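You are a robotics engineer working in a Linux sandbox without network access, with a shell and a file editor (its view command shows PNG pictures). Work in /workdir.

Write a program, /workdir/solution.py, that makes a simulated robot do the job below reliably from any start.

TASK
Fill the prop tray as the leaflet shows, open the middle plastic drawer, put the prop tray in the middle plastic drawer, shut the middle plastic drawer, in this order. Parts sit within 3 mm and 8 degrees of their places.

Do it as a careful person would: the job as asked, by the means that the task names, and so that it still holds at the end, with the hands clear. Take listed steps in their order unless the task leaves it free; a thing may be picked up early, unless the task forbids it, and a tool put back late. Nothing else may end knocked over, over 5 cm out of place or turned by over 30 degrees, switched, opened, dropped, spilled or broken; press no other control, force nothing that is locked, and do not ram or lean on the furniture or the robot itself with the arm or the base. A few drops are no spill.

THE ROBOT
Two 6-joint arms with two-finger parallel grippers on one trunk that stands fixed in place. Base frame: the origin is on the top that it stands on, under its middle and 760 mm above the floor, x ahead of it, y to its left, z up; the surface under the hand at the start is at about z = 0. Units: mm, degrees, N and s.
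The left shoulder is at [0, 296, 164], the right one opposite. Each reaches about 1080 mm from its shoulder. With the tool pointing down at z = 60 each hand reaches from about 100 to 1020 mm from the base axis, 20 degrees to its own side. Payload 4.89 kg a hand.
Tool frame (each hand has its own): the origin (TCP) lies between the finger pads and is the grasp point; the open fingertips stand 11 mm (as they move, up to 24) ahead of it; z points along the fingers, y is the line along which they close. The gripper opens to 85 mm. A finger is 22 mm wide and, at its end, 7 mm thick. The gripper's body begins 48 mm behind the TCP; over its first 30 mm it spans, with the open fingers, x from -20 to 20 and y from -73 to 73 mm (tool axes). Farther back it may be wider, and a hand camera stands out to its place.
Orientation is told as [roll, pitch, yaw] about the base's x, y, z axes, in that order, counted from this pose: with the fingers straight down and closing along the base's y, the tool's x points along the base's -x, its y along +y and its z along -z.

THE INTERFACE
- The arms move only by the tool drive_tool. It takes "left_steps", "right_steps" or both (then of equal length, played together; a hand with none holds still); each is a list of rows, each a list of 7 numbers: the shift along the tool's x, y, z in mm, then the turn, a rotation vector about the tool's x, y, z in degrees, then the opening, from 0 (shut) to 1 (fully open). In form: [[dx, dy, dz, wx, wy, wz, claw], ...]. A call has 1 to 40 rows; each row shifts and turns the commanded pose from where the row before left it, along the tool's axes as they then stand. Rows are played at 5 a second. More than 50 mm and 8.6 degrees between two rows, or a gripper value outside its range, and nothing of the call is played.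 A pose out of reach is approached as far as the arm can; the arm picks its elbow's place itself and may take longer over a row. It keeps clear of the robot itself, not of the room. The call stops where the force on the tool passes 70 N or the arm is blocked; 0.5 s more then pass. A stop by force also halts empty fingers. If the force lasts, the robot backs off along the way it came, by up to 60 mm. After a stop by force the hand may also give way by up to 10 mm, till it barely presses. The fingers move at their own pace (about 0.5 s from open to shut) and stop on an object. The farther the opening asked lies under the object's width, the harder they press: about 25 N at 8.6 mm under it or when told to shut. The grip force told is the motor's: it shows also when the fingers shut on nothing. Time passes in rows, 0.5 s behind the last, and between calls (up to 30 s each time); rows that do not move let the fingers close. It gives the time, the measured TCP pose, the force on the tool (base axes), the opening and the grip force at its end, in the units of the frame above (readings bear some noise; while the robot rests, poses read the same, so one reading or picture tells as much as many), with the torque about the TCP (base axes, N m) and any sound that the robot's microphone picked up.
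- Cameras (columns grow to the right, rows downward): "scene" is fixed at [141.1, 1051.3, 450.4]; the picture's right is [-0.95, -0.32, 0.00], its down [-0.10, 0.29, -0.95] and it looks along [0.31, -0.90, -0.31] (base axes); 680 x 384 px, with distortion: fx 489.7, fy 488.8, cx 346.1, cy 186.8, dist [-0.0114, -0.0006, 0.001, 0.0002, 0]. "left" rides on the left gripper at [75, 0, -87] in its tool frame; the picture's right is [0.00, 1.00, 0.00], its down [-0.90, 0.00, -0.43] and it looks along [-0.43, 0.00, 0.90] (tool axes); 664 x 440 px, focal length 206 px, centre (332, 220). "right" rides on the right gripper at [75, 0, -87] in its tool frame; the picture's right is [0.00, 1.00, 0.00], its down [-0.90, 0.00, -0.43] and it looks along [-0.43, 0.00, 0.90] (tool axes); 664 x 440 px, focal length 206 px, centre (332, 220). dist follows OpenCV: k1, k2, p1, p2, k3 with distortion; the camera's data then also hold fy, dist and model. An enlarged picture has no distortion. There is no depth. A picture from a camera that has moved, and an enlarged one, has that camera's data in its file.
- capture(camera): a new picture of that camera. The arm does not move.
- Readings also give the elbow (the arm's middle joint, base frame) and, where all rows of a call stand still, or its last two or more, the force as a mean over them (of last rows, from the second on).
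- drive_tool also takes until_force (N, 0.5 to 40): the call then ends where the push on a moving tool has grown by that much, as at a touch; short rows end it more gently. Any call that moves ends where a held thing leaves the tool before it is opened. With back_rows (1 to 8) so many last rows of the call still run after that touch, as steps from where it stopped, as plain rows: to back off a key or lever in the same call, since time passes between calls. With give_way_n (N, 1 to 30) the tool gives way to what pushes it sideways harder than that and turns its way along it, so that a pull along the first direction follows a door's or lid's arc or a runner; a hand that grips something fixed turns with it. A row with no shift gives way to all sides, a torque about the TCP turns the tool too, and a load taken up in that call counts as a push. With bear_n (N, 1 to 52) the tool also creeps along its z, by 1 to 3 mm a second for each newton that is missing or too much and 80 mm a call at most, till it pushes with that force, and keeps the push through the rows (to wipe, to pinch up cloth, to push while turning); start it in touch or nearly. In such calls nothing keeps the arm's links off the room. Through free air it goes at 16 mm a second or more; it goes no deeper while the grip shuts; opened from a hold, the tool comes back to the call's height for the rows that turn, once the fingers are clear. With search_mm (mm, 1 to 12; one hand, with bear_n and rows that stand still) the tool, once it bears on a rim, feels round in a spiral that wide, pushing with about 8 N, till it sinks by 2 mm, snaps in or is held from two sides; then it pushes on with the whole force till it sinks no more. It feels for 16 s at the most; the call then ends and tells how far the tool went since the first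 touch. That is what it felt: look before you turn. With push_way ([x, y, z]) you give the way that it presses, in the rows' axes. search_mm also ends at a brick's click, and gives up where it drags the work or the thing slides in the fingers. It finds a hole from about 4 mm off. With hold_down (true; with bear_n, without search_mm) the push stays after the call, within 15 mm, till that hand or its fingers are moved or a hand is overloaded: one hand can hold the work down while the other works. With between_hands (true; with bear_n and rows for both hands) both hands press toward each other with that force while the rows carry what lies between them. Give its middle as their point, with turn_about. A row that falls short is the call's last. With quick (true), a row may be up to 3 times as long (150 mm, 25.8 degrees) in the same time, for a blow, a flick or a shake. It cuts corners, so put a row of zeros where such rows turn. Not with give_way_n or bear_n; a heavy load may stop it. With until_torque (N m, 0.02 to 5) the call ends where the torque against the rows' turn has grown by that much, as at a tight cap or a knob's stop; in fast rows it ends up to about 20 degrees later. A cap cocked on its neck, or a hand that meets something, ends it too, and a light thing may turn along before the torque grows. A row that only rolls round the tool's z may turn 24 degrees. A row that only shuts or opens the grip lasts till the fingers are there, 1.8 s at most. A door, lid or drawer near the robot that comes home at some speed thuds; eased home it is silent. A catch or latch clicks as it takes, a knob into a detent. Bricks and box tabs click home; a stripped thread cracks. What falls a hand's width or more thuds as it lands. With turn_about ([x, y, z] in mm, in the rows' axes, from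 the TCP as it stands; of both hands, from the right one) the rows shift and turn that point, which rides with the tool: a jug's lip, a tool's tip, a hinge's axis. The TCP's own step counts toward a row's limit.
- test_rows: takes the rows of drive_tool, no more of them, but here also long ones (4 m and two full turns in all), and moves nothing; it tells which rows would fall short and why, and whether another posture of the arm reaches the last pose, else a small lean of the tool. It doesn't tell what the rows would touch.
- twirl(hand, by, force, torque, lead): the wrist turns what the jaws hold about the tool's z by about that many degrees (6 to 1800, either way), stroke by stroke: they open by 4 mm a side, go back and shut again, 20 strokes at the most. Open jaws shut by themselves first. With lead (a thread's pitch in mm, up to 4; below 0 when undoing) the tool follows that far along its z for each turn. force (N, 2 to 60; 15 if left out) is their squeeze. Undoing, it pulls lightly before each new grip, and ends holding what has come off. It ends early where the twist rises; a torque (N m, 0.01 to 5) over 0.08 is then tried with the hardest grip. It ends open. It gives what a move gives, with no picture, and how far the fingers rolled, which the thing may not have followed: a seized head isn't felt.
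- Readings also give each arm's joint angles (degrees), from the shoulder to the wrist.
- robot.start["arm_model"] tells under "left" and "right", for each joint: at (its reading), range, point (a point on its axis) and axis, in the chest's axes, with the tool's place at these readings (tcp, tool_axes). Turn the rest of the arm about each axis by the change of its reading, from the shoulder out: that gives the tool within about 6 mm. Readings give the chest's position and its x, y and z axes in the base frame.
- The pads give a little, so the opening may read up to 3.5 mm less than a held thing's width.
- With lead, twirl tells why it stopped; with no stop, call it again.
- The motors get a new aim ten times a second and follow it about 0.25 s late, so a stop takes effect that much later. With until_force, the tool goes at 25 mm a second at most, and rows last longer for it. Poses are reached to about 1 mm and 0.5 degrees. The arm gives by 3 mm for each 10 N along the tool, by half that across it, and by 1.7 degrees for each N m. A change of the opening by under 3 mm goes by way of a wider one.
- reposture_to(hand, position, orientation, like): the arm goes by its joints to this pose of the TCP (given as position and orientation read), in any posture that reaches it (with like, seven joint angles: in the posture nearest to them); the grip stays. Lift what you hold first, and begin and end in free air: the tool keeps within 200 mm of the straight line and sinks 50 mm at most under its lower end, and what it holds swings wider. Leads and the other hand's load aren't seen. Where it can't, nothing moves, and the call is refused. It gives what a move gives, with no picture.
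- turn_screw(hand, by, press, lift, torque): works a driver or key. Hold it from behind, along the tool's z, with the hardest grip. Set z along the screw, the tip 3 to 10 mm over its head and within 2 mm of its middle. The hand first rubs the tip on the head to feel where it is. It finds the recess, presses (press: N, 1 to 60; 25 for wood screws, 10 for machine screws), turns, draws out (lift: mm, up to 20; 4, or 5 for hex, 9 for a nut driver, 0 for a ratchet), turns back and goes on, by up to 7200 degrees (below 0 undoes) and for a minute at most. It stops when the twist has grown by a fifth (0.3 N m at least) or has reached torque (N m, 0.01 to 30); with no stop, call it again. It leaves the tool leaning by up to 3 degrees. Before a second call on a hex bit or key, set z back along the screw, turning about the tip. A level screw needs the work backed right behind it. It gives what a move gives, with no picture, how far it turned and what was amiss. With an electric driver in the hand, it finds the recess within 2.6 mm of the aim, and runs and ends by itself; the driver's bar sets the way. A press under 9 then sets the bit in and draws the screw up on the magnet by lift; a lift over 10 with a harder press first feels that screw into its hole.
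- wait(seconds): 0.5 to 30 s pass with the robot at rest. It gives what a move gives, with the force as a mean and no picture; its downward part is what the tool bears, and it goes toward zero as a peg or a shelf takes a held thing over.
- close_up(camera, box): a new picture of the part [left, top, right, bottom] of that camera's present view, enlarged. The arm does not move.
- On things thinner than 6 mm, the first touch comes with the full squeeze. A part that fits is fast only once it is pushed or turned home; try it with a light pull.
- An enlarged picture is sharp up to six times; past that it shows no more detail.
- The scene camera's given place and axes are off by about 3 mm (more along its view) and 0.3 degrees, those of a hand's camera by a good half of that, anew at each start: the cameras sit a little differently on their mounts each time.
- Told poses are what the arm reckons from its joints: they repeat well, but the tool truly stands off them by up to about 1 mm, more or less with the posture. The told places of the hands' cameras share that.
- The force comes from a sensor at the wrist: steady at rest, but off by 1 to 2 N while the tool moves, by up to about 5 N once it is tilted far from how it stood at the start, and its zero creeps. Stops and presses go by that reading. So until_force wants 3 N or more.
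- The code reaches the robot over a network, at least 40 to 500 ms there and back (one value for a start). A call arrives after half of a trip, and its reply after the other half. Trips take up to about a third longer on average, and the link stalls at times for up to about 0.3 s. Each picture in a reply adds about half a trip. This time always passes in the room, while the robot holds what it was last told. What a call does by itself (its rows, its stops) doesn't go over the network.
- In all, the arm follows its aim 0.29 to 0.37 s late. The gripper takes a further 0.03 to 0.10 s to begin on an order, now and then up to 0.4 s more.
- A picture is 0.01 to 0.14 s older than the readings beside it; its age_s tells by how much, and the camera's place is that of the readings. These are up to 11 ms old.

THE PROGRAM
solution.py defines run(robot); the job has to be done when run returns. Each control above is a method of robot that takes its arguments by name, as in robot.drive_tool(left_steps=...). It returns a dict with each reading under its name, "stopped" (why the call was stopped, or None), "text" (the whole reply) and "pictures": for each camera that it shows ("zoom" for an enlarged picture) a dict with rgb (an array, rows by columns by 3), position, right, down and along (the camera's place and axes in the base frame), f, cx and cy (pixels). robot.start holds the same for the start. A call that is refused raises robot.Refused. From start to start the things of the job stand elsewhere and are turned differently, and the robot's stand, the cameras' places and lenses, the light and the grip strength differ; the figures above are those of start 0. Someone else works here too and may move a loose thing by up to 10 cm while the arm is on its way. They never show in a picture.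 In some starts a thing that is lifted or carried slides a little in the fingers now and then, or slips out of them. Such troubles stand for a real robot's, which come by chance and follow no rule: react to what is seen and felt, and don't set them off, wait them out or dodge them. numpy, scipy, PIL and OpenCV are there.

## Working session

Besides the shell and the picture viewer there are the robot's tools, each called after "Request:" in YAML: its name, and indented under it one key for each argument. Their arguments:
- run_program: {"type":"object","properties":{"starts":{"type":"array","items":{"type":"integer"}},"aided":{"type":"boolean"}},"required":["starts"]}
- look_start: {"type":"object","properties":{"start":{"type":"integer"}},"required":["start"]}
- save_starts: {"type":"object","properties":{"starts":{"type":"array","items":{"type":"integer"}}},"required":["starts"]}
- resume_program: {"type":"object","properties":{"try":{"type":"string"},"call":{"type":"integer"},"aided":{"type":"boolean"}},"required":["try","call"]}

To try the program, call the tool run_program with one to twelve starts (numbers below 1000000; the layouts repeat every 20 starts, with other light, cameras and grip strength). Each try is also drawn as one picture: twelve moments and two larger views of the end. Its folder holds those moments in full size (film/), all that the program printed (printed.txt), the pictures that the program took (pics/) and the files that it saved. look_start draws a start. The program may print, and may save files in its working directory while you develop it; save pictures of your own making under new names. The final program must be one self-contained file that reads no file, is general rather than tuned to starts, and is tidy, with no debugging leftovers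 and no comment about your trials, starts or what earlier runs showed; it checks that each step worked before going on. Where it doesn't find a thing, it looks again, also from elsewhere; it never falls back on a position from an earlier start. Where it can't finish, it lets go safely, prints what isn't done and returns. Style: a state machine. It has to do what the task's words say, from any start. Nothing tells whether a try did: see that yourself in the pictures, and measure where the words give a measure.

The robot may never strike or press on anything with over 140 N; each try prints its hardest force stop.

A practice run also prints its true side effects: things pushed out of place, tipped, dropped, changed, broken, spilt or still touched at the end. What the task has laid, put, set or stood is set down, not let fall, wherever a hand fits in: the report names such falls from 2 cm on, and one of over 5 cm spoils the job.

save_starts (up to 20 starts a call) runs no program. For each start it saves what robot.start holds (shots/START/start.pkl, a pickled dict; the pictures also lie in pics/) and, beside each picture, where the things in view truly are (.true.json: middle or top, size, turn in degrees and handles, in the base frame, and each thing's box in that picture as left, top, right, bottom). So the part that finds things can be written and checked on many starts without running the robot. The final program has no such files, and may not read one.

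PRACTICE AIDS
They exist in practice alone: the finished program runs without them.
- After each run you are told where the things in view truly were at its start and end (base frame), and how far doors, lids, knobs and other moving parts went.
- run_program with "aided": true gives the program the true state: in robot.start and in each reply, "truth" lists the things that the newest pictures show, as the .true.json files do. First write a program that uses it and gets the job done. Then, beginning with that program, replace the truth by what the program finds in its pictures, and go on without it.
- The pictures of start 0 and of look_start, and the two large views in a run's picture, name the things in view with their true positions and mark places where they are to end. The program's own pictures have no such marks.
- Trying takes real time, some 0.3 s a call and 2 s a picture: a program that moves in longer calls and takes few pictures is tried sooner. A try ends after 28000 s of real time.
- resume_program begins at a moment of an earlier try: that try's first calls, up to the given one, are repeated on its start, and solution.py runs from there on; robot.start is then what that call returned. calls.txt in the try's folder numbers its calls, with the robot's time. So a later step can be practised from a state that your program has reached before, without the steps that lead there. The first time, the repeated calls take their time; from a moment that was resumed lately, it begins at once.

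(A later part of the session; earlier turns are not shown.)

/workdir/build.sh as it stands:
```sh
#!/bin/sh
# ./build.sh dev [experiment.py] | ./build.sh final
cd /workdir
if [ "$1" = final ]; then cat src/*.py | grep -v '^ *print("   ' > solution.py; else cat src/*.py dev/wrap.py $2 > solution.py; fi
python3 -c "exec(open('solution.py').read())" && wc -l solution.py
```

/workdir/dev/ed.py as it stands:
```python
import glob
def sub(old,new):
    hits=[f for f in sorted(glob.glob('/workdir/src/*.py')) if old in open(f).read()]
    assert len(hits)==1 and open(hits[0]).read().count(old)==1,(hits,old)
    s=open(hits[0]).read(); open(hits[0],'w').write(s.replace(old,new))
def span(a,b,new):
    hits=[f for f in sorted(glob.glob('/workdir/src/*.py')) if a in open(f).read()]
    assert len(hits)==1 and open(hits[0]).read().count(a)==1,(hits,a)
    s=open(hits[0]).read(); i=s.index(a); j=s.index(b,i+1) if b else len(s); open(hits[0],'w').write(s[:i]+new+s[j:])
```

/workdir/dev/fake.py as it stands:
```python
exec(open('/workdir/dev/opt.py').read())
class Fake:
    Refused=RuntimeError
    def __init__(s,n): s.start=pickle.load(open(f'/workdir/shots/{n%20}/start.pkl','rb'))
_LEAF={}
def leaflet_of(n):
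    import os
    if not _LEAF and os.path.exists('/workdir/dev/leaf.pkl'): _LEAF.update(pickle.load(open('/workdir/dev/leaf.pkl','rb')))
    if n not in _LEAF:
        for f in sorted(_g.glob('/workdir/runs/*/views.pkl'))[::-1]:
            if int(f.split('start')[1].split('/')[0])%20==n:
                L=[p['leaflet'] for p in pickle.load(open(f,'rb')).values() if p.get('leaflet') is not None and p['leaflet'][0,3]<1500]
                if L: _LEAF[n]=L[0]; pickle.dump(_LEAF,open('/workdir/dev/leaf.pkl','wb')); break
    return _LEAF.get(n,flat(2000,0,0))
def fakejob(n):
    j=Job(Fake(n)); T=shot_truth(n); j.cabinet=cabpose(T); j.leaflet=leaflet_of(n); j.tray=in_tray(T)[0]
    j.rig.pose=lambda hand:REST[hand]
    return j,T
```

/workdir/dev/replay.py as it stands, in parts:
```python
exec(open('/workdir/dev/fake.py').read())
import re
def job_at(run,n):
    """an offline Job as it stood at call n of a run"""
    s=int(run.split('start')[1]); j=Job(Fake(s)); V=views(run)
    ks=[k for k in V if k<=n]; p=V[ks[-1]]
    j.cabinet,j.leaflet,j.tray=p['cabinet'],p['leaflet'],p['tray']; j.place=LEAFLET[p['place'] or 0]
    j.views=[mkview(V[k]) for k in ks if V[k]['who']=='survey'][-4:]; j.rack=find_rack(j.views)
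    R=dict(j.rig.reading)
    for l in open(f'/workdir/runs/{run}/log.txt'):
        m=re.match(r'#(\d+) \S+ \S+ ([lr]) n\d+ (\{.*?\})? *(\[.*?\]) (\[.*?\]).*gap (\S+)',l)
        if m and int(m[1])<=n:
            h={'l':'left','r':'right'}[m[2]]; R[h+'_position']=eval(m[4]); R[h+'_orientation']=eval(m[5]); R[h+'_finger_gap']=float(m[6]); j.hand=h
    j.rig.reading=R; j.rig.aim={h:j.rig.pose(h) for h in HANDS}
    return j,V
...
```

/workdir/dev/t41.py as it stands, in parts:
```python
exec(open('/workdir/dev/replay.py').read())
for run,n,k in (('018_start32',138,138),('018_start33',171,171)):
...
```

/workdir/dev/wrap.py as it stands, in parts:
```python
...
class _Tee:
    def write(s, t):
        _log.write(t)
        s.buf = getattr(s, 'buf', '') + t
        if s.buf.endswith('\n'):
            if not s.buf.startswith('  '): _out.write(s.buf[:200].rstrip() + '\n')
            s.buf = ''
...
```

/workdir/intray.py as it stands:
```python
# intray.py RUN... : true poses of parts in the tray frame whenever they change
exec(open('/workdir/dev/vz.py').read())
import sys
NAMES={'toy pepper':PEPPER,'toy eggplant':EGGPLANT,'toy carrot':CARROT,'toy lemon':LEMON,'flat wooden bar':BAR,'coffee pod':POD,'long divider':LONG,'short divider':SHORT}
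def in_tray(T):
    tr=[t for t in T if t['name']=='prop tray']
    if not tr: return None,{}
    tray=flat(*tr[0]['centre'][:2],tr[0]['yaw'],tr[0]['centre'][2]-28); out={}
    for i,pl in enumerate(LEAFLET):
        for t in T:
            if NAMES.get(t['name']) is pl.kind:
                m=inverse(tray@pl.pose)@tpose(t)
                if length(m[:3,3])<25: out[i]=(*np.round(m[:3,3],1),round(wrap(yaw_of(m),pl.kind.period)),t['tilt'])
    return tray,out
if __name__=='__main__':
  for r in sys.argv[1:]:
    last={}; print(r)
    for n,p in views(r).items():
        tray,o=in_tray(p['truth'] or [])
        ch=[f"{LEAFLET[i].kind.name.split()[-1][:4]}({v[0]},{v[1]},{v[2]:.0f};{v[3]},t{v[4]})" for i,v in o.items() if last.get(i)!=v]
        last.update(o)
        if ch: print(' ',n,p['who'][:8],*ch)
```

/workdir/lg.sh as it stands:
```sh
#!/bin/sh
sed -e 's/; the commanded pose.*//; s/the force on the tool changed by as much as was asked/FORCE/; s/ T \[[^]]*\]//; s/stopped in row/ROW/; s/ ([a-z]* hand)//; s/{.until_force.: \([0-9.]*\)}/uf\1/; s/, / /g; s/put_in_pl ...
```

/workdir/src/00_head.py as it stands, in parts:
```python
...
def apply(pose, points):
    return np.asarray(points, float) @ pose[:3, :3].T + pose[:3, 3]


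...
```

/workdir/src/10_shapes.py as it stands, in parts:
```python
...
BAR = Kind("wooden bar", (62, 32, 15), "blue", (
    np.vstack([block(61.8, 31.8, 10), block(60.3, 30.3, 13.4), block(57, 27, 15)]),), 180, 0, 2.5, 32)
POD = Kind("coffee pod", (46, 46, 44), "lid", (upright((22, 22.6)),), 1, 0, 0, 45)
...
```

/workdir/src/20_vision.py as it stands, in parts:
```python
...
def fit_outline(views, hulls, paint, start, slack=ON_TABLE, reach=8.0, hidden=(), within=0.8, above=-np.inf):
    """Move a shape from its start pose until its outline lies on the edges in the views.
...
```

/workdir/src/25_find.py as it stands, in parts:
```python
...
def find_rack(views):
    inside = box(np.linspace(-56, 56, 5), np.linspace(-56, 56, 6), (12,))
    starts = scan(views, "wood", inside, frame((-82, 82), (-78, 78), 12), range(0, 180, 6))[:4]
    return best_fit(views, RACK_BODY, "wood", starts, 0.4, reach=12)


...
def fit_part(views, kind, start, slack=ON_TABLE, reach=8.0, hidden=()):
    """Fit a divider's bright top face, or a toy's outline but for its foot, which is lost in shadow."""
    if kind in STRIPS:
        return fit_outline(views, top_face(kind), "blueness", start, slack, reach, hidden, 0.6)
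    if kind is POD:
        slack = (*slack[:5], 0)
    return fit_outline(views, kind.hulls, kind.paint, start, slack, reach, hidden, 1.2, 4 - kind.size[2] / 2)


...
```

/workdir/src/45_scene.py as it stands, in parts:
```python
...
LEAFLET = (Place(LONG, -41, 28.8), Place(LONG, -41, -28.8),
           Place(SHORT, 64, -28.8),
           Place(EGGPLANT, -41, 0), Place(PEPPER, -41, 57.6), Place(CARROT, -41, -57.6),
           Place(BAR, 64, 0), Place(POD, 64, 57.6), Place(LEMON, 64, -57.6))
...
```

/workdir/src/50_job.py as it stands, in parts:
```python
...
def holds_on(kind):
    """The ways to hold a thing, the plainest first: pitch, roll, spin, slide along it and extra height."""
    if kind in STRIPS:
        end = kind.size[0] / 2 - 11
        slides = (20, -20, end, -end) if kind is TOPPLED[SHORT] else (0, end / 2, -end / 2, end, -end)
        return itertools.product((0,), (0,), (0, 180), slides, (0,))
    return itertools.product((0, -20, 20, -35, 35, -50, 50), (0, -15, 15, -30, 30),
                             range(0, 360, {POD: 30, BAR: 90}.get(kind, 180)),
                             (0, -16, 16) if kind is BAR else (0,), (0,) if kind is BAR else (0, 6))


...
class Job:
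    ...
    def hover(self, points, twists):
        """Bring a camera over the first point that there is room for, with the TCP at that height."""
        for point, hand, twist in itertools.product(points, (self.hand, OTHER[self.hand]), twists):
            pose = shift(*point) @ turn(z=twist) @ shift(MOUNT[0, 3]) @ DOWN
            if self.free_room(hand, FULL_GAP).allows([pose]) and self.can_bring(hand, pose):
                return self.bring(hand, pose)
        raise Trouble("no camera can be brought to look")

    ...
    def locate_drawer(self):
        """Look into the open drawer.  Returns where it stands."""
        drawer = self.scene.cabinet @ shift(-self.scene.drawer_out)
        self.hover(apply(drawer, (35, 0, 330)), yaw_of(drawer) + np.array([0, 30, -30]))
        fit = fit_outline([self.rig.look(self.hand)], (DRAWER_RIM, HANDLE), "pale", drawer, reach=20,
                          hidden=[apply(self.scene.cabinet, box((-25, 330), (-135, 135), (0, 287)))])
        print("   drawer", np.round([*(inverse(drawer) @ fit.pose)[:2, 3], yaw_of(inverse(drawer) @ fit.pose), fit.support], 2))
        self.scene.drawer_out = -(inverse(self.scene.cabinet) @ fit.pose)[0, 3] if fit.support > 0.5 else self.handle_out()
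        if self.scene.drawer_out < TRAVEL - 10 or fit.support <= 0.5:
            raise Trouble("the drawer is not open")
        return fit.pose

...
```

View /workdir/v/a.png

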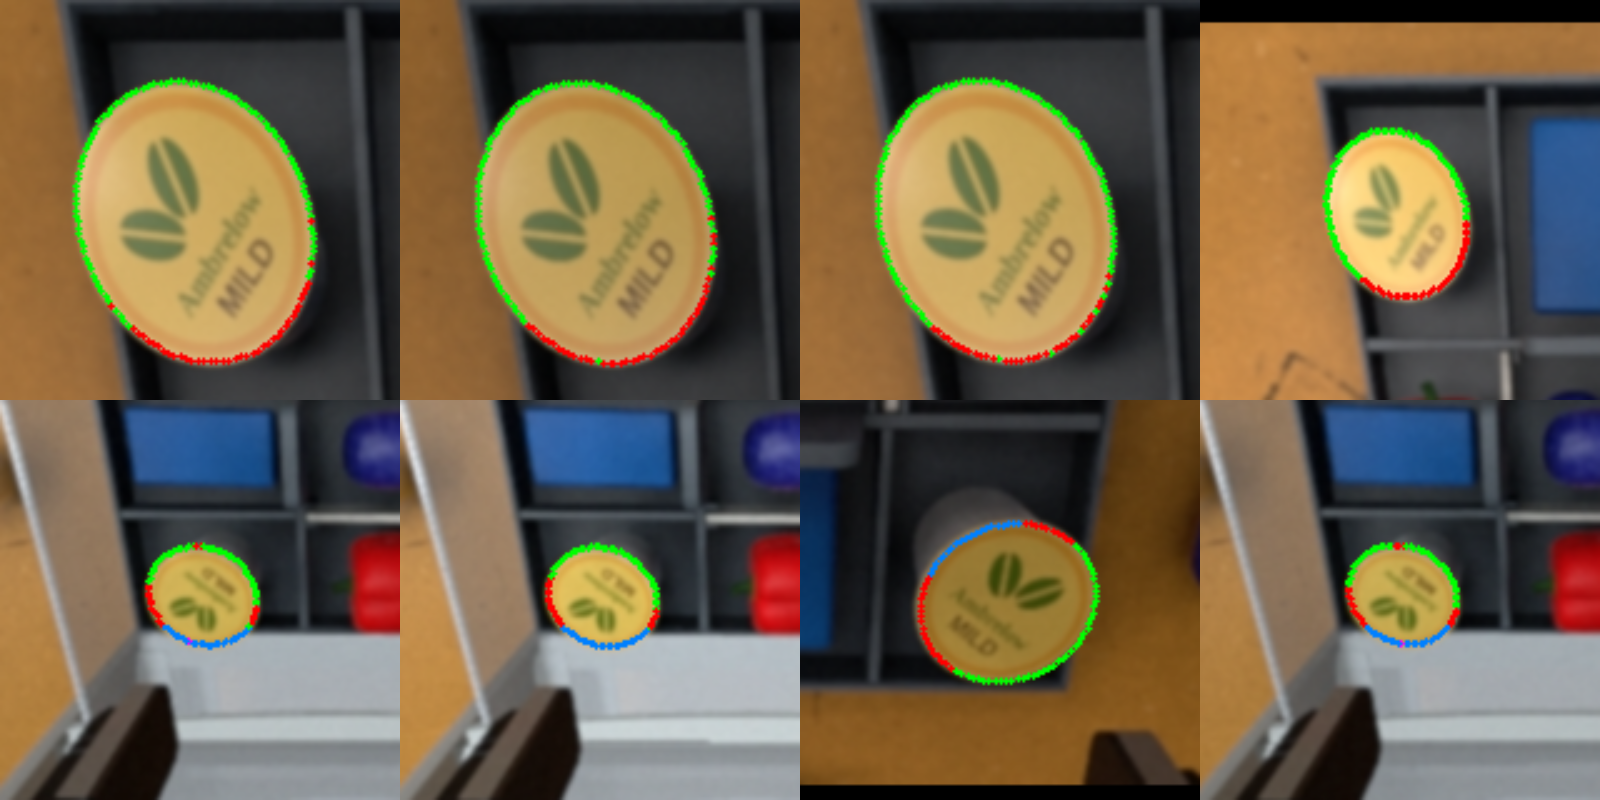

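```bash
cd /workdir && python3 - <<'E'
exec(open('dev/ed.py').read())
sub('''        slack = (*slack[:5], 0)
    return fit_outline(views, kind.hulls, kind.paint''','''        fits = [fit_outline(views, kind.hulls, paint, start, (*slack[:5], 0), reach, hidden, 1.2)
                for paint in ("lid", "blueness")]
        return max(fits, key=lambda fit: fit.support)
    return fit_outline(views, kind.hulls, kind.paint''')
E
sed -i 's/^sel=.*/sel=sorted([x for x in ALL if "015" not in x[0]],key=lambda x:-apart(x[4].pose,x[3]))[:4]+sorted(ALL,key=lambda x:x[4].support)[:4]/' dev/t40.py; python3 dev/t40.py; ./lg.sh 021_start33 170 | grep -v '^     off' | grep -A22 'grasp wooden' | head -64
```

```text
table 27 mean [0.81 0.99 1.07 0.93 0.88 0.96] max [1.83 3.42 2.22] min sup [0.94 0.54 0.81]
tray 66 mean [1.36 0.97 1.46 0.77 1.47 0.75] max [5.08 4.81 4.8 ] min sup [0.8  0.54 0.54]
drawer 31 mean [0.87 0.88 1.23 0.67 1.22 0.67] max [2.12 2.49 2.49] min sup [0.65 0.52 0.52]
held 13 mean [3.68 0.63 3.81 0.55 3.75 0.55] max [5.47 7.18 5.6 ] min sup [0.51 0.37 0.35]
018_start26 259 drawer [-0.15  2.11] 0.73 [-0.14  2.12] 0.69
017_start20 269 tray [ 1.68 -1.12] 1.0 [ 1.24 -1.1 ] 0.71
021_start36 258 tray [-1.17  1.56] 0.92 [-1.19  1.57] 0.75
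017_start20 290 tray [ 1.61 -1.03] 0.97 [ 1.09 -1.06] 0.71
015_start24 297 drawer [-0.56 -0.44] 0.65 [-1.15  0.63] 0.58
017_start21 288 drawer [-0.92  1.32] 0.7 [-0.92  1.32] 0.68
017_start22 288 drawer [-1.47 -0.34] 0.72 [-1.46 -0.33] 0.72
018_start26 259 drawer [-0.15  2.11] 0.73 [-0.14  2.12] 0.69
   grasp wooden bar right 146 False 52 [ 678. -236.    8.] [ 0. -7. 25.]
#151 265.0 pick/bring/park/travel l n17  [379.9 429.1 400.1] [0.1 -0.3 0.0] F [-0.1 0.0 -0.1] gap 85.1 0.0 
#152 268.6 pick/bring/travel r n14  [660.6 -218.0 100.6] [-15.0 -0.1 44.9] F [0.2 -0.8 0.9] gap 85.1 0.2 
#153 pic pick/sight
   sight [-0.25  0.17 -0.26  0.98]
#154 270.6 pick r n4  [662.6 -219.8 90.3] [-15.0 -0.2 44.8] F [0.2 -0.1 0.8] gap 52.5 0.1 
#155 273.7 pick/feel_to r n12 uf5.0 [673.8 -231.4 32.0] [-15.0 -0.2 44.8] F [0.2 -0.2 0.7] gap 52.5 0.0 
#156 275.3 pick/grip r n2  [675.0 -231.3 38.9] [-15.6 -0.1 44.8] F [-1.1 -1.6 13.9] gap 0.0 21.1 
PICK: the fingers did not close on the wooden bar
   state RECOVER
#157 277.1 recover/grip r n2  [675.1 -231.0 39.6] [-15.6 -0.1 44.8] F [0.4 -0.2 3.2] gap 8.1 0.0 
#158 280.4 recover r n5 uf15 [662.3 -218.6 93.2] [-15.1 -0.3 44.8] F [-0.3 -0.7 0.0] gap 8.1 0.0 
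   state SEARCH
#159 282.2 search/hover/bring/grip r n2  [662.3 -218.6 93.2] [-15.1 -0.3 44.8] F [-0.1 -0.1 0.1] gap 85.1 0.1 
#160 284.5 search/hover/bring/travel r n8  [784.9 -138.6 199.4] [0.1 0.1 44.8] F [-0.3 -0.5 -0.2] gap 85.1 0.0 
#161 pic search ('flat wooden bar' [686.0 -243.0 8.0] -135.0 0)
#162 286.9 search/hover/bring/travel r n7  [665.4 -158.8 200.1] [0.1 0.0 44.8] F [0.7 -0.4 1.0] gap 85.1 0.1 
#163 pic search
#164 289.4 search/hover/bring/travel r n7  [742.4 -252.0 200.4] [0.1 0.0 44.8] F [-0.3 -0.8 0.1] gap 85.1 0.2 
#165 pic search
   stray [(1.01 15 np.float64(687.1) np.float64(-243.1) np.float64(7.5))]
   state PICK
   grasp wooden bar right 142 False 68 [ 687. -243.    8.] [ 0.  7. 20.]
#166 297.5 pick/bring/travel r n17  [663.0 -219.6 100.4] [-0.4 -20.1 -45.3] F [0.6 -0.5 1.2] gap 85.1 0.0 
#167 pic pick/sight
   sight [ 0.05 -0.06 -0.06  0.98]
#168 299.3 pick r n4  [665.8 -222.1 89.8] [-0.4 -20.1 -45.3] F [0.1 -0.5 0.8] gap 68.1 0.0 
#169 302.9 pick/feel_to r n14 uf5.0 [681.9 -238.6 26.3] [-0.5 -20.1 -45.3] F [0.0 -0.1 0.7] gap 68.1 0.0 
#170 304.9 pick/grip r n2  [681.9 -238.5 26.3] [-0.4 -20.1 -45.3] F [0.0 -0.5 1.4] gap 62.2 25.5 
#171 306.3 pick r n3  [682.6 -238.4 39.4] [-0.4 -20.1 -45.3] F [0.3 -0.2 -0.3] gap 62.2 25.8 
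#172 308.2 pick r n6  [664.4 -219.6 109.6] [-0.2 -19.7 -45.3] F [0.1 -0.7 0.0] gap 62.2 26.3 
   state SET_ASIDE
#173 310.1 set_aside/travel r n5  [619.7 -175.3 101.7] [-0.3 -20.1 -45.3] F [0.1 -0.8 0.9] gap 62.2 26.1 
#174 313.5 set_aside/come_down/feel_to r n13 uf5.0 [619.5 -175.5 37.2] [-0.3 -20.2 -45.3] F [0.0 -0.2 1.5] gap 62.2 25.8 
#175 316.4 set_aside/set_down r n10 uf3 [619.6 -175.4 26.4] [-0.3 -20.1 -45.3] F [0.5 -0.2 1.7] gap 62.2 25.6 ROW 10: FORCE
#176 317.4 set_aside/set_down r n1  [619.6 -175.7 27.5] [-0.3 -20.1 -45.3] F [0.6 0.0 0.4] gap 62.2 25.8 
   set [-0.11 -0.33  1.2 ]
#177 318.5 set_aside/set_down/grip r n2  [619.6 -175.7 27.4] [-0.3 -20.1 -45.3] F [0.7 -0.3 0.5] gap 62.2 9.1 
#178 319.9 set_aside/set_down/let_go/grip r n2  [619.6 -175.7 27.4] [-0.3 -20.1 -45.3] F [0.5 -0.1 0.7] gap 65.5 0.1 
#179 322.2 set_aside/set_down/let_go r n8  [607.9 -163.0 74.3] [-0.3 -20.2 -45.3] F [0.2 -0.2 0.8] gap 65.5 0.0 
   state PICK
   grasp wooden bar right 57 True 52 [ 625. -180.    8.] [-0.  0. 26.]
#180 324.0 pick/bring/grip r n2  [608.0 -163.1 74.3] [-0.3 -20.1 -45.3] F [0.0 -0.5 0.6] gap 85.1 0.1 
#181 328.2 pick/bring/travel r n17  [624.9 -180.3 99.8] [0.2 -0.1 44.7] F [-0.9 -0.5 0.8] gap 85.1 0.2 
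#182 pic pick/sight ('flat wooden bar' [623.0 -180.0 8.0] -135.0 0)
   sight [-0.32  0.64  0.35  0.99]
#183 330.0 pick r n4  [623.5 -180.1 89.9] [0.2 -0.1 44.6] F [0.1 -1.0 0.1] gap 52.5 0.0 
#184 333.2 pick/feel_to r n12 uf5.0 [624.1 -179.9 33.2] [-0.3 0.1 45.1] F [-0.6 -1.1 0.6] gap 52.5 0.2 
#185 334.6 pick/grip r n2  [624.1 -180.0 33.3] [-0.3 0.1 45.1] F [-0.2 -0.6 0.4] gap 31.8 25.9 
#186 336.1 pick r n3  [624.0 -180.2 45.4] [-0.1 0.0 45.1] F [-0.3 -1.4 -0.5] gap 31.8 25.6 
#187 337.9 pick r n5  [623.8 -180.1 110.4] [0.2 -0.1 45.1] F [-0.1 -0.5 -0.9] gap 31.8 26.1 
   state PLACE
#188 341.7 put r n15  [281.8 51.2 160.2] [0.1 -0.3 103.3] F [-0.1 -0.8 0.3] gap 31.8 25.8 
#189 pic put/locate_tray ('flat wooden bar' [282.0 51.0 135.0] -77.0 1)
   tray [1.17 0.89 0.1  1.   0.82]
#190 344.7 put r n9  [308.5 -56.9 99.3] [-0.4 0.4 103.4] F [-0.4 -0.8 0.0] gap 31.8 25.5 
#191 pic put/tool_in_part ('flat wooden bar' [308.0 -57.0 74.0] -77.0 0)
   held wooden bar [ 0.43 -0.12 -0.46  0.    0.06  0.1   0.95  0.43]
#192 346.9 put/come_down/feel_to r n6 uf5.0 [308.8 -56.6 72.2] [-0.3 0.3 103.4] F [-0.3 -0.8 0.2] gap 31.8 25.5 
#193 348.5 put/come_down/feel_to r n4 uf5.0 [309.0 -56.2 55.6] [-0.3 0.3 103.4] F [-0.9 -0.8 0.4] gap 31.8 25.6 
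#194 350.9 put/set_down r n8 uf3 [308.8 -56.4 46.8] [-0.3 0.3 103.4] F [-0.4 -0.9 0.5] gap 31.8 25.7 
   set [-0.03  0.33  0.44]
#195 352.0 put/set_down/grip r n2  [308.7 -56.5 46.7] [-0.3 0.3 103.4] F [-0.2 -1.0 0.6] gap 31.8 11.7 
#196 353.2 put/set_down/let_go/grip r n2  [308.7 -56.5 46.6] [-0.3 0.3 103.4] F [-0.3 -0.7 0.5] gap 35.1 0.1 
```

```bash
cd /workdir && python3 - <<'E'
exec(open('dev/ed.py').read())
sub('''(0, -20, 20, -35, 35, -50, 50), (0, -15, 15, -30, 30),''','''(0, -20, 20, -35, 35, -50, 50), (0,) if kind in (BAR, POD) else (0, -15, 15, -30, 30),''')
s=open('dev/fake.py').read()
s=s.replace("j.cabinet=","j.scene.cabinet=").replace("j.leaflet=","j.scene.leaflet=").replace("j.tray=","j.scene.tray=")
open('dev/fake.py','w').write(s)
s=open('dev/replay.py').read()
s=s.replace("j.cabinet,j.leaflet,j.tray=","c=j.scene; c.cabinet,c.leaflet,c.tray=").replace("j.views=","c.views=").replace("j.rack=find_rack(j.views)","c.rack=find_rack(c.views); c.filled={LEAFLET[i]:np.eye(4) for i in p.get('filled') or []}")
open('dev/replay.py','w').write(s)
E
./build.sh dev
```

```text
1849 solution.py
```

Request:
run_program:
  starts: [32,34,35,37,38,39]
  aided: true

```text
start 32: the program ran to its end; ended at 1066 s after 510 calls; force stops 0; side effects: none; picture: runs/022_start32/film.png
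truly, at the start (base frame, mm): prop tray middle [203.0, -91.0, 28.0], turned -132.0 degrees; long divider middle [435.0, -10.0, 22.0], turned -91.0 degrees; long divider middle [480.0, -11.0, 22.0], turned -91.0 degrees; short divider middle [525.0, -11.0, 22.0], turned -91.0 degrees; toy carrot middle [296.0, -373.0, 20.0], turned -12.0 degrees; toy eggplant middle [214.0, -474.0, 16.0], turned 57.0 degrees; toy pepper middle [537.0, -382.0, 22.0], turned -110.0 degrees; toy lemon middle [472.0, -570.0, 25.0], turned 34.0 degrees; flat wooden bar middle [649.0, -392.0, 8.0], turned 5.0 degrees; coffee pod middle [342.0, -480.0, 22.0], turned -53.0 degrees; toy carrot middle [217.0, 200.0, 20.0], turned -159.0 degrees; toy eggplant middle [425.0, 295.0, 16.0], turned -176.0 degrees; toy lemon middle [295.0, 299.0, 25.0], turned 64.0 degrees; coffee pod middle [418.0, 129.0, 22.0], turned 89.0 degrees; middle plastic drawer middle [741.0, -487.0, 136.0], slid to 0.0 (shut 0.0, open 210.0); middle plastic drawer inside top [704.0, -457.0, 122.0], turned -128.0 degrees
truly, at the end (base frame, mm): prop tray middle [201.0, -95.0, 28.0], turned -132.0 degrees; long divider middle [207.0, -46.0, 14.0], turned -132.0 degrees; long divider middle [250.0, -83.0, 14.0], turned -132.0 degrees; short divider middle [137.0, -124.0, 14.0], turned -132.0 degrees; toy carrot middle [296.0, -373.0, 20.0], turned -12.0 degrees; toy eggplant middle [214.0, -474.0, 16.0], turned 57.0 degrees; toy pepper middle [271.0, -104.0, 26.0], turned -132.0 degrees; toy lemon middle [472.0, -570.0, 25.0], turned 34.0 degrees; flat wooden bar middle [649.0, -392.0, 8.0], turned 5.0 degrees; coffee pod middle [342.0, -480.0, 22.0], turned -53.0 degrees; toy carrot middle [186.0, -27.0, 24.0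], turned -132.0 degrees; toy eggplant middle [228.0, -66.0, 20.0], turned -132.0 degrees; toy lemon middle [295.0, 299.0, 25.0], turned 64.0 degrees; coffee pod middle [418.0, 129.0, 22.0], turned 89.0 degrees; middle plastic drawer middle [741.0, -487.0, 136.0], slid to 0.0 (shut 0.0, open 210.0); middle plastic drawer inside top [704.0, -457.0, 122.0], turned -128.0 degrees
truly, parts that move: middle plastic drawer slides from 0 (shut) to 210 (open) mm: 0 at the start, 0 to 0 on the way, 0 at the end
PICK: the pepper is not where it was
ADJUST: pepper [-1.9  1.1  0.3]
PICK: no wooden bar is in sight and in reach
ADJUST: carrot [-2.   0.9 -0. ]
PICK: no wooden bar is in sight and in reach
PICK: no wooden bar is in sight and in reach
PICK: no wooden bar is in sight and in reach
PICK: no wooden bar is in sight and in reach
PICK: no wooden bar is in sight and in reach
PICK: no wooden bar is in sight and in reach
PICK: no wooden bar is in sight and in reach
PICK: no wooden bar is in sight and in reach
PICK: no wooden bar is in sight and in reach
PICK: no wooden bar is in sight and in reach
PICK: no wooden bar is in sight and in reach
PICK: no wooden bar is in sight and in reach
PICK: no wooden bar is in sight and in reach
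Not done: the wooden bar is not in its place; the coffee pod is not in its place; the lemon is not in its place; the tray is not in the drawer

start 34: the program ran to its end; ended at 429 s after 232 calls; force stops 0; side effects: none; picture: runs/022_start34/film.png
truly, at the start (base frame, mm): prop tray middle [252.0, -18.0, 28.0], turned 37.0 degrees; long divider middle [460.0, 81.0, 22.0], turned -109.0 degrees; long divider middle [503.0, 67.0, 22.0], turned -109.0 degrees; short divider middle [545.0, 52.0, 22.0], turned -109.0 degrees; toy carrot middle [356.0, -426.0, 20.0], turned 81.0 degrees; toy eggplant middle [252.0, -226.0, 16.0], turned -159.0 degrees; toy pepper middle [614.0, -199.0, 22.0], turned 149.0 degrees; toy lemon middle [446.0, -481.0, 25.0], turned 31.0 degrees; flat wooden bar middle [574.0, -368.0, 8.0], turned -54.0 degrees; coffee pod middle [320.0, -312.0, 22.0], turned 152.0 degrees; toy carrot middle [327.0, 330.0, 20.0], turned 115.0 degrees; toy eggplant middle [261.0, 205.0, 16.0], turned 134.0 degrees; toy lemon middle [475.0, 216.0, 25.0], turned -150.0 degrees; coffee pod middle [408.0, 370.0, 22.0], turned -3.0 degrees; middle plastic drawer middle [802.0, -483.0, 136.0], slid to 0.0 (shut 0.0, open 210.0); middle plastic drawer inside top [761.0, -458.0, 122.0], turned -122.0 degrees
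truly, at the end (base frame, mm): prop tray middle [249.0, -21.0, 28.0], turned 37.0 degrees; long divider middle [234.0, -68.0, 14.0], turned -143.0 degrees; long divider middle [199.0, -23.0, 14.0], turned -143.0 degrees; short divider middle [317.0, -5.0, 14.0], turned -142.0 degrees; toy carrot middle [251.0, -92.0, 24.0], turned 37.0 degrees; toy eggplant middle [217.0, -46.0, 20.0], turned 37.0 degrees; toy pepper middle [181.0, 0.0, 26.0], turned 37.0 degrees; toy lemon middle [446.0, -481.0, 25.0], turned 31.0 degrees; flat wooden bar middle [300.0, 17.0, 12.0], turned 37.0 degrees; coffee pod middle [264.0, 63.0, 26.0], turned 68.0 degrees; toy carrot middle [327.0, 330.0, 20.0], turned 115.0 degrees; toy eggplant middle [261.0, 205.0, 16.0], turned 134.0 degrees; toy lemon middle [334.0, -29.0, 29.0], turned -142.0 degrees; coffee pod middle [408.0, 370.0, 22.0], turned -3.0 degrees; middle plastic drawer middle [628.0, -376.0, 136.0], slid to 203.7 (shut 0.0, open 210.0); middle plastic drawer inside top [587.0, -351.0, 122.0], turned -122.0 degrees
truly, parts that move: middle plastic drawer slides from 0 (shut) to 210 (open) mm: 0 at the start, 0 to 203.7 on the way, 203.7 at the end
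ADJUST: wooden bar [-2.   0.7 -0.5]
CRASH TypeError('<run_path>.shift() argument after * must be an iterable, not numpy.float64')

start 35: the program ran to its end; ended at 545 s after 318 calls; force stops 0; side effects: none; picture: runs/022_start35/film.png
truly, at the start (base frame, mm): prop tray middle [290.0, 10.0, 28.0], turned -90.0 degrees; long divider middle [417.0, 61.0, 22.0], turned -89.0 degrees; long divider middle [462.0, 62.0, 22.0], turned -89.0 degrees; short divider middle [507.0, 62.0, 22.0], turned -89.0 degrees; toy carrot middle [322.0, -243.0, 20.0], turned 65.0 degrees; toy eggplant middle [213.0, -154.0, 16.0], turned 157.0 degrees; toy pepper middle [440.0, -419.0, 22.0], turned 160.0 degrees; toy lemon middle [315.0, -402.0, 25.0], turned 54.0 degrees; flat wooden bar middle [556.0, -168.0, 8.0], turned 164.0 degrees; coffee pod middle [198.0, -329.0, 22.0], turned -122.0 degrees; toy carrot middle [407.0, 267.0, 20.0], turned 176.0 degrees; toy eggplant middle [239.0, 177.0, 16.0], turned -132.0 degrees; toy lemon middle [282.0, 315.0, 25.0], turned -87.0 degrees; coffee pod middle [372.0, 471.0, 22.0], turned 112.0 degrees; middle plastic drawer middle [756.0, -485.0, 136.0], slid to 0.0 (shut 0.0, open 210.0); top plastic drawer middle [756.0, -485.0, 216.0], slid to 0.0 (shut 0.0, open 210.0)
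truly, at the end (base frame, mm): prop tray middle [288.0, 5.0, 28.0], turned -90.0 degrees; long divider middle [260.0, 47.0, 14.0], turned -90.0 degrees; long divider middle [317.0, 47.0, 14.0], turned -90.0 degrees; short divider middle [260.0, -58.0, 14.0], turned -90.0 degrees; toy carrot middle [229.0, 46.0, 24.0], turned -91.0 degrees; toy eggplant middle [213.0, -154.0, 16.0], turned 157.0 degrees; toy pepper middle [346.0, 46.0, 26.0], turned -90.0 degrees; toy lemon middle [315.0, -402.0, 25.0], turned 54.0 degrees; flat wooden bar middle [288.0, -59.0, 12.0], turned 90.0 degrees; coffee pod middle [198.0, -329.0, 22.0], turned -122.0 degrees; toy carrot middle [407.0, 267.0, 20.0], turned 176.0 degrees; toy eggplant middle [288.0, 47.0, 20.0], turned -90.0 degrees; toy lemon middle [231.0, -59.0, 29.0], turned -90.0 degrees; coffee pod middle [346.0, -58.0, 26.0], turned 6.0 degrees; middle plastic drawer middle [627.0, -327.0, 136.0], slid to 202.6 (shut 0.0, open 210.0); middle plastic drawer inside top [597.0, -290.0, 122.0], turned -141.0 degrees
truly, parts that move: middle plastic drawer slides from 0 (shut) to 210 (open) mm: 0 at the start, 0 to 202.6 on the way, 202.6 at the end; top plastic drawer slides from 0 (shut) to 210 (open) mm: 0 at the start, 0 to 0 on the way, 0 at the end
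PICK: the short divider has slipped out
ADJUST: eggplant [ 2.1 -0.1 -1. ]
ADJUST: pepper [-1.6 -1.  -0. ]
ADJUST: carrot [-1.8  0.4  0.4]
ADJUST: wooden bar [-2.  -0.5 -0.5]
ADJUST: coffee pod [ 4.3  0.5 -0. ]
ADJUST: lemon [1.3 2.2 0. ]
CRASH TypeError('<run_path>.shift() argument after * must be an iterable, not numpy.float64')

start 37: the program ran to its end; ended at 475 s after 257 calls; force stops 0; side effects: none; picture: runs/022_start37/film.png
truly, at the start (base frame, mm): prop tray middle [289.0, -6.0, 28.0], turned -89.0 degrees; long divider middle [456.0, 68.0, 22.0], turned -94.0 degrees; long divider middle [501.0, 64.0, 22.0], turned -94.0 degrees; short divider middle [546.0, 61.0, 22.0], turned -94.0 degrees; toy carrot middle [450.0, -479.0, 20.0], turned -148.0 degrees; toy eggplant middle [350.0, -237.0, 16.0], turned -10.0 degrees; toy pepper middle [618.0, -384.0, 22.0], turned -102.0 degrees; toy lemon middle [268.0, -470.0, 25.0], turned 69.0 degrees; flat wooden bar middle [666.0, -233.0, 8.0], turned 29.0 degrees; coffee pod middle [489.0, -50.0, 22.0], turned -86.0 degrees; toy carrot middle [305.0, 205.0, 20.0], turned -168.0 degrees; toy eggplant middle [473.0, 298.0, 16.0], turned 37.0 degrees; toy lemon middle [344.0, 436.0, 25.0], turned 165.0 degrees; coffee pod middle [329.0, 344.0, 22.0], turned 102.0 degrees; middle plastic drawer middle [803.0, -501.0, 136.0], slid to 0.0 (shut 0.0, open 210.0); middle plastic drawer inside top [766.0, -471.0, 122.0], turned -130.0 degrees
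truly, at the end (base frame, mm): prop tray middle [288.0, -10.0, 28.0], turned -89.0 degrees; long divider middle [259.0, 30.0, 14.0], turned -89.0 degrees; long divider middle [315.0, 31.0, 14.0], turned -89.0 degrees; short divider middle [260.0, -74.0, 14.0], turned -89.0 degrees; toy carrot middle [450.0, -479.0, 20.0], turned -148.0 degrees; toy eggplant middle [287.0, 31.0, 20.0], turned -89.0 degrees; toy pepper middle [344.0, 32.0, 26.0], turned -88.0 degrees; toy lemon middle [268.0, -470.0, 25.0], turned 69.0 degrees; flat wooden bar middle [289.0, -74.0, 12.0], turned 92.0 degrees; coffee pod middle [489.0, -50.0, 22.0], turned -86.0 degrees; toy carrot middle [230.0, 31.0, 24.0], turned -89.0 degrees; toy eggplant middle [473.0, 298.0, 16.0], turned 37.0 degrees; toy lemon middle [232.0, -76.0, 29.0], turned 91.0 degrees; coffee pod middle [347.0, -74.0, 26.0], turned 139.0 degrees; middle plastic drawer middle [645.0, -371.0, 136.0], slid to 204.6 (shut 0.0, open 210.0); middle plastic drawer inside top [608.0, -340.0, 122.0], turned -130.0 degrees
truly, parts that move: middle plastic drawer slides from 0 (shut) to 210 (open) mm: 0 at the start, 0 to 204.6 on the way, 204.6 at the end
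PICK: the coffee pod is not where it was
ADJUST: wooden bar [-2.2  0.1  0. ]
CRASH TypeError('<run_path>.shift() argument after * must be an iterable, not numpy.float64')

start 38: the program ran to its end; ended at 485 s after 232 calls; force stops 0; side effects: none; picture: runs/022_start38/film.png
truly, at the start (base frame, mm): prop tray middle [291.0, 43.0, 28.0], turned 162.0 degrees; long divider middle [463.0, 77.0, 22.0], turned -88.0 degrees; long divider middle [508.0, 78.0, 22.0], turned -88.0 degrees; short divider middle [553.0, 80.0, 22.0], turned -88.0 degrees; toy carrot middle [350.0, -237.0, 20.0], turned -166.0 degrees; toy eggplant middle [242.0, -142.0, 16.0], turned -37.0 degrees; toy pepper middle [587.0, -242.0, 22.0], turned -90.0 degrees; toy lemon middle [333.0, -425.0, 25.0], turned -75.0 degrees; flat wooden bar middle [724.0, 12.0, 8.0], turned -2.0 degrees; coffee pod middle [466.0, -393.0, 22.0], turned -166.0 degrees; toy carrot middle [527.0, 243.0, 20.0], turned 96.0 degrees; toy eggplant middle [306.0, 319.0, 16.0], turned 155.0 degrees; toy lemon middle [377.0, 411.0, 25.0], turned 16.0 degrees; coffee pod middle [414.0, 331.0, 22.0], turned -154.0 degrees; middle plastic drawer middle [795.0, -506.0, 136.0], slid to 0.0 (shut 0.0, open 210.0); middle plastic drawer inside top [768.0, -466.0, 122.0], turned -146.0 degrees
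truly, at the end (base frame, mm): prop tray middle [296.0, 41.0, 28.0], turned 161.0 degrees; long divider middle [344.0, 56.0, 14.0], turned -19.0 degrees; long divider middle [325.0, 1.0, 14.0], turned -19.0 degrees; short divider middle [244.0, 88.0, 14.0], turned -19.0 degrees; toy carrot middle [353.0, 82.0, 24.0], turned 161.0 degrees; toy eggplant middle [334.0, 28.0, 20.0], turned 161.0 degrees; toy pepper middle [318.0, -26.0, 26.0], turned 161.0 degrees; toy lemon middle [333.0, -425.0, 25.0], turned -75.0 degrees; flat wooden bar middle [235.0, 62.0, 12.0], turned -18.0 degrees; coffee pod middle [466.0, -393.0, 22.0], turned -166.0 degrees; toy carrot middle [527.0, 243.0, 20.0], turned 96.0 degrees; toy eggplant middle [306.0, 319.0, 16.0], turned 155.0 degrees; toy lemon middle [253.0, 116.0, 29.0], turned -20.0 degrees; coffee pod middle [216.0, 8.0, 26.0], turned -72.0 degrees; middle plastic drawer middle [681.0, -335.0, 136.0], slid to 204.6 (shut 0.0, open 210.0); middle plastic drawer inside top [655.0, -295.0, 122.0], turned -146.0 degrees
truly, parts that move: middle plastic drawer slides from 0 (shut) to 210 (open) mm: 0 at the start, 0 to 204.6 on the way, 204.6 at the end
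ADJUST: wooden bar [-1.3 -1.3 -0.3]
CRASH TypeError('<run_path>.shift() argument after * must be an iterable, not numpy.float64')

start 39: the program ran to its end; ended at 512 s after 277 calls; force stops 0; side effects: none; picture: runs/022_start39/film.png
truly, at the start (base frame, mm): prop tray middle [313.0, -57.0, 28.0], turned -5.0 degrees; long divider middle [478.0, 26.0, 22.0], turned -93.0 degrees; long divider middle [523.0, 23.0, 22.0], turned -93.0 degrees; short divider middle [568.0, 21.0, 22.0], turned -93.0 degrees; toy carrot middle [428.0, -469.0, 20.0], turned -2.0 degrees; toy eggplant middle [304.0, -347.0, 16.0], turned -23.0 degrees; toy pepper middle [659.0, -359.0, 22.0], turned -139.0 degrees; toy lemon middle [319.0, -483.0, 25.0], turned 102.0 degrees; flat wooden bar middle [708.0, 66.0, 8.0], turned -112.0 degrees; coffee pod middle [587.0, -232.0, 22.0], turned 86.0 degrees; toy carrot middle [424.0, 256.0, 20.0], turned 64.0 degrees; toy eggplant middle [458.0, 141.0, 16.0], turned 168.0 degrees; toy lemon middle [343.0, 131.0, 25.0], turned -87.0 degrees; coffee pod middle [248.0, 117.0, 22.0], turned -10.0 degrees; middle plastic drawer middle [795.0, -528.0, 136.0], slid to 0.0 (shut 0.0, open 210.0); middle plastic drawer inside top [766.0, -490.0, 122.0], turned -142.0 degrees
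truly, at the end (base frame, mm): prop tray middle [316.0, -58.0, 28.0], turned -6.0 degrees; long divider middle [272.0, -82.0, 14.0], turned -6.0 degrees; long divider middle [278.0, -25.0, 14.0], turned -6.0 degrees; short divider middle [375.0, -94.0, 14.0], turned -6.0 degrees; toy carrot middle [428.0, -469.0, 20.0], turned -2.0 degrees; toy eggplant middle [304.0, -347.0, 16.0], turned -23.0 degrees; toy pepper middle [282.0, 4.0, 26.0], turned -6.0 degrees; toy lemon middle [319.0, -483.0, 25.0], turned 102.0 degrees; flat wooden bar middle [378.0, -64.0, 12.0], turned 174.0 degrees; coffee pod middle [385.0, -8.0, 26.0], turned -132.0 degrees; toy carrot middle [269.0, -111.0, 24.0], turned -6.0 degrees; toy eggplant middle [275.0, -54.0, 20.0], turned -6.0 degrees; toy lemon middle [373.0, -122.0, 29.0], turned -7.0 degrees; coffee pod middle [248.0, 117.0, 22.0], turned -10.0 degrees; middle plastic drawer middle [669.0, -368.0, 136.0], slid to 203.2 (shut 0.0, open 210.0); middle plastic drawer inside top [640.0, -330.0, 122.0], turned -142.0 degrees
truly, parts that move: middle plastic drawer slides from 0 (shut) to 210 (open) mm: 0 at the start, 0 to 203.2 on the way, 203.2 at the end
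ADJUST: carrot [ 4.1 -0.6  0.7]
ADJUST: coffee pod [ 1.3 -1.3 -0. ]
ADJUST: lemon [1.2 1.5 0.7]
CRASH TypeError('<run_path>.shift() argument after * must be an iterable, not numpy.float64')
```

```bash
cd /workdir && python3 - <<'E'
exec(open('dev/ed.py').read())
sub('self.hover(apply(drawer, (35, 0, 330))','self.hover(apply(drawer, [(35, 0, 330)])')
E
cat cmp.py; cat dev/dl.py | head -40; grep -n "def in_tray" -A14 dev/opt.py
```

```text
# cmp.py RUN... : measured ('sits') against true in-tray offsets, when either changes
exec(open('/workdir/intray.py').read().split("if __name__")[0])
import re
for r in sys.argv[1:]:
    L=open(f'/workdir/runs/{r}/log.txt').read().split('\n'); last={}; print(r)
    for n,p in views(r).items():
        tray,o=in_tray(p['truth'] or []); i=[j for j,l in enumerate(L) if l.startswith(f'#{n} pic')][0]; S={}
        for l in L[i+1:]:
            if not l.startswith('   '): break
            m=re.match(r'   sits (.*) \[(.*)\]',l)
            if m: S[m[1]]=[float(x) for x in m[2].split()]
        out=[]
        for k,v in o.items():
            if k<3 or abs(v[2])>8: continue
            if k in last and np.hypot(v[0]-last[k][0],v[1]-last[k][1])<1.5 and abs(v[3]-last[k][3])<2: continue
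            last[k]=v; s=S.get(LEAFLET[k].kind.name)
            out.append(f"{LEAFLET[k].kind.name.split()[-1][:4]}({v[0]},{v[1]};{v[3]},t{v[4]})"+(f"~({s[0]:.1f},{s[1]:.1f};{s[2]:.0f})" if s else ''))
        if out: print(' ',n,p['who'][:4],p['hand'][0],*out)
import pickle,glob,numpy as np
from PIL import Image
def data(s): return pickle.load(open(sorted(glob.glob(f'/workdir/runs/*_start{s}/data.pkl'))[0],'rb'))
def mont(ims,nc,out='/workdir/v/a.png',scale=1):
    ims=[Image.fromarray(np.ascontiguousarray(i)) for i in ims]
    if scale!=1: ims=[i.resize((int(i.width*scale),int(i.height*scale)),Image.LANCZOS) for i in ims]
    w=max(i.width for i in ims); h=max(i.height for i in ims)
    W=Image.new('RGB',(w*nc,h*((len(ims)+nc-1)//nc)))
    for k,i in enumerate(ims): W.paste(i,(w*(k%nc),h*(k//nc)))
    W.save(out)
```

```bash
cd /workdir; grep -n "35, 0, 330" src/50_job.py; cat intray.py; python3 cmp.py 022_start34 022_start35 022_start37 022_start39 | cut -c1-170
```

```text
595:        self.hover(apply(drawer, [(35, 0, 330)]), yaw_of(drawer) + np.array([0, 30, -30]))
# intray.py RUN... : true poses of parts in the tray frame whenever they change
exec(open('/workdir/dev/vz.py').read())
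import sys
NAMES={'toy pepper':PEPPER,'toy eggplant':EGGPLANT,'toy carrot':CARROT,'toy lemon':LEMON,'flat wooden bar':BAR,'coffee pod':POD,'long divider':LONG,'short divider':SHORT}
def in_tray(T):
    tr=[t for t in T if t['name']=='prop tray']
    if not tr: return None,{}
    tray=flat(*tr[0]['centre'][:2],tr[0]['yaw'],tr[0]['centre'][2]-28); out={}
    for i,pl in enumerate(LEAFLET):
        for t in T:
            if NAMES.get(t['name']) is pl.kind:
                m=inverse(tray@pl.pose)@tpose(t)
                if length(m[:3,3])<25: out[i]=(*np.round(m[:3,3],1),round(wrap(yaw_of(m),pl.kind.period)),t['tilt'])
    return tray,out
if __name__=='__main__':
  for r in sys.argv[1:]:
    last={}; print(r)
    for n,p in views(r).items():
        tray,o=in_tray(p['truth'] or [])
        ch=[f"{LEAFLET[i].kind.name.split()[-1][:4]}({v[0]},{v[1]},{v[2]:.0f};{v[3]},t{v[4]})" for i,v in o.items() if last.get(i)!=v]
        last.update(o)
        if ch: print(' ',n,p['who'][:8],*ch)
022_start34
  109 insp r eggp(1.2,-1.3;0,t0)~(0.3,-0.5;-0)
  129 insp r pepp(0.1,-0.5;0,t0)~(-0.4,-0.2;0)
  149 insp r carr(0.7,-0.9;0,t0)~(-0.1,-0.2;0)
  169 insp r bar(-1.2,0.3;0,t0)~(-2.0,0.7;-0)
  199 insp r pod(-1.5,0.5;0,t0)~(-0.7,0.1;-0)
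  220 insp l lemo(-0.9,0.1;1,t0)~(-1.0,-0.4;0)
022_start35
  126 insp l eggp(1.0,0.0;-1,t0)~(1.8,0.1;-1)
  147 insp r pepp(-2.0,-1.6;0,t0)~(-0.8,-0.8;-0)
  160 insp r eggp(-1.0,-1.0;0,t0)~(0.0,-1.0;-0)
  180 insp r carr(-2.0,0.6;0,t0)~(-1.7,0.5;0)
  194 insp r pepp(0.0,-0.6;0,t0)~(0.4,-0.3;0)
  214 insp r bar(-2.0,-1.0;-1,t0)~(-1.9,-0.5;-0)
  227 insp r carr(0.0,-1.4;-1,t0)~(0.1,-1.4;-0)
  237 insp r bar(0.0,0.0;0,t0)~(0.2,0.5;-0)
  259 insp l pod(4.0,0.4;0,t0)~(4.3,0.5;-0)
  273 insp l pod(-1.0,0.4;0,t0)~(-0.8,0.7;0)
  293 insp l lemo(1.0,1.6;0,t0)~(1.2,2.2;0)
022_start37
  109 insp r eggp(-0.0,-0.3;0,t0)~(-0.6,-0.1;0)
  143 insp r pepp(-0.0,-0.9;0,t0)~(-0.4,-0.7;0)
  163 insp r carr(-1.0,0.3;0,t0)~(-0.6,-0.0;0)
  183 insp r bar(-2.0,-0.1;0,t0)~(-1.6,-0.0;-0)
  215 insp l pod(1.0,0.3;0,t0)~(1.3,-0.2;0)
  225 insp l bar(0.0,-0.1;1,t0)~(-0.0,0.0;0)
  245 insp l lemo(1.0,0.5;0,t0)~(0.4,0.5;0)
022_start39
  110 insp l eggp(-0.1,-1.3;0,t0)~(-0.4,-0.6;-0)
  145 insp r pepp(0.8,-0.5;0,t0)~(1.0,-0.1;-0)
  166 insp l carr(3.9,-0.6;1,t0)~(4.1,-0.6;1)
  179 insp l carr(-0.1,-1.0;1,t0)~(0.1,-0.2;0)
  200 insp r bar(-1.7,0.5;0,t0)~(-0.6,0.8;0)
  220 insp r pod(0.5,-1.6;0,t0)~(0.9,-0.9;0)
  240 insp r lemo(0.3,1.0;0,t0)~(1.2,1.5;1)
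```

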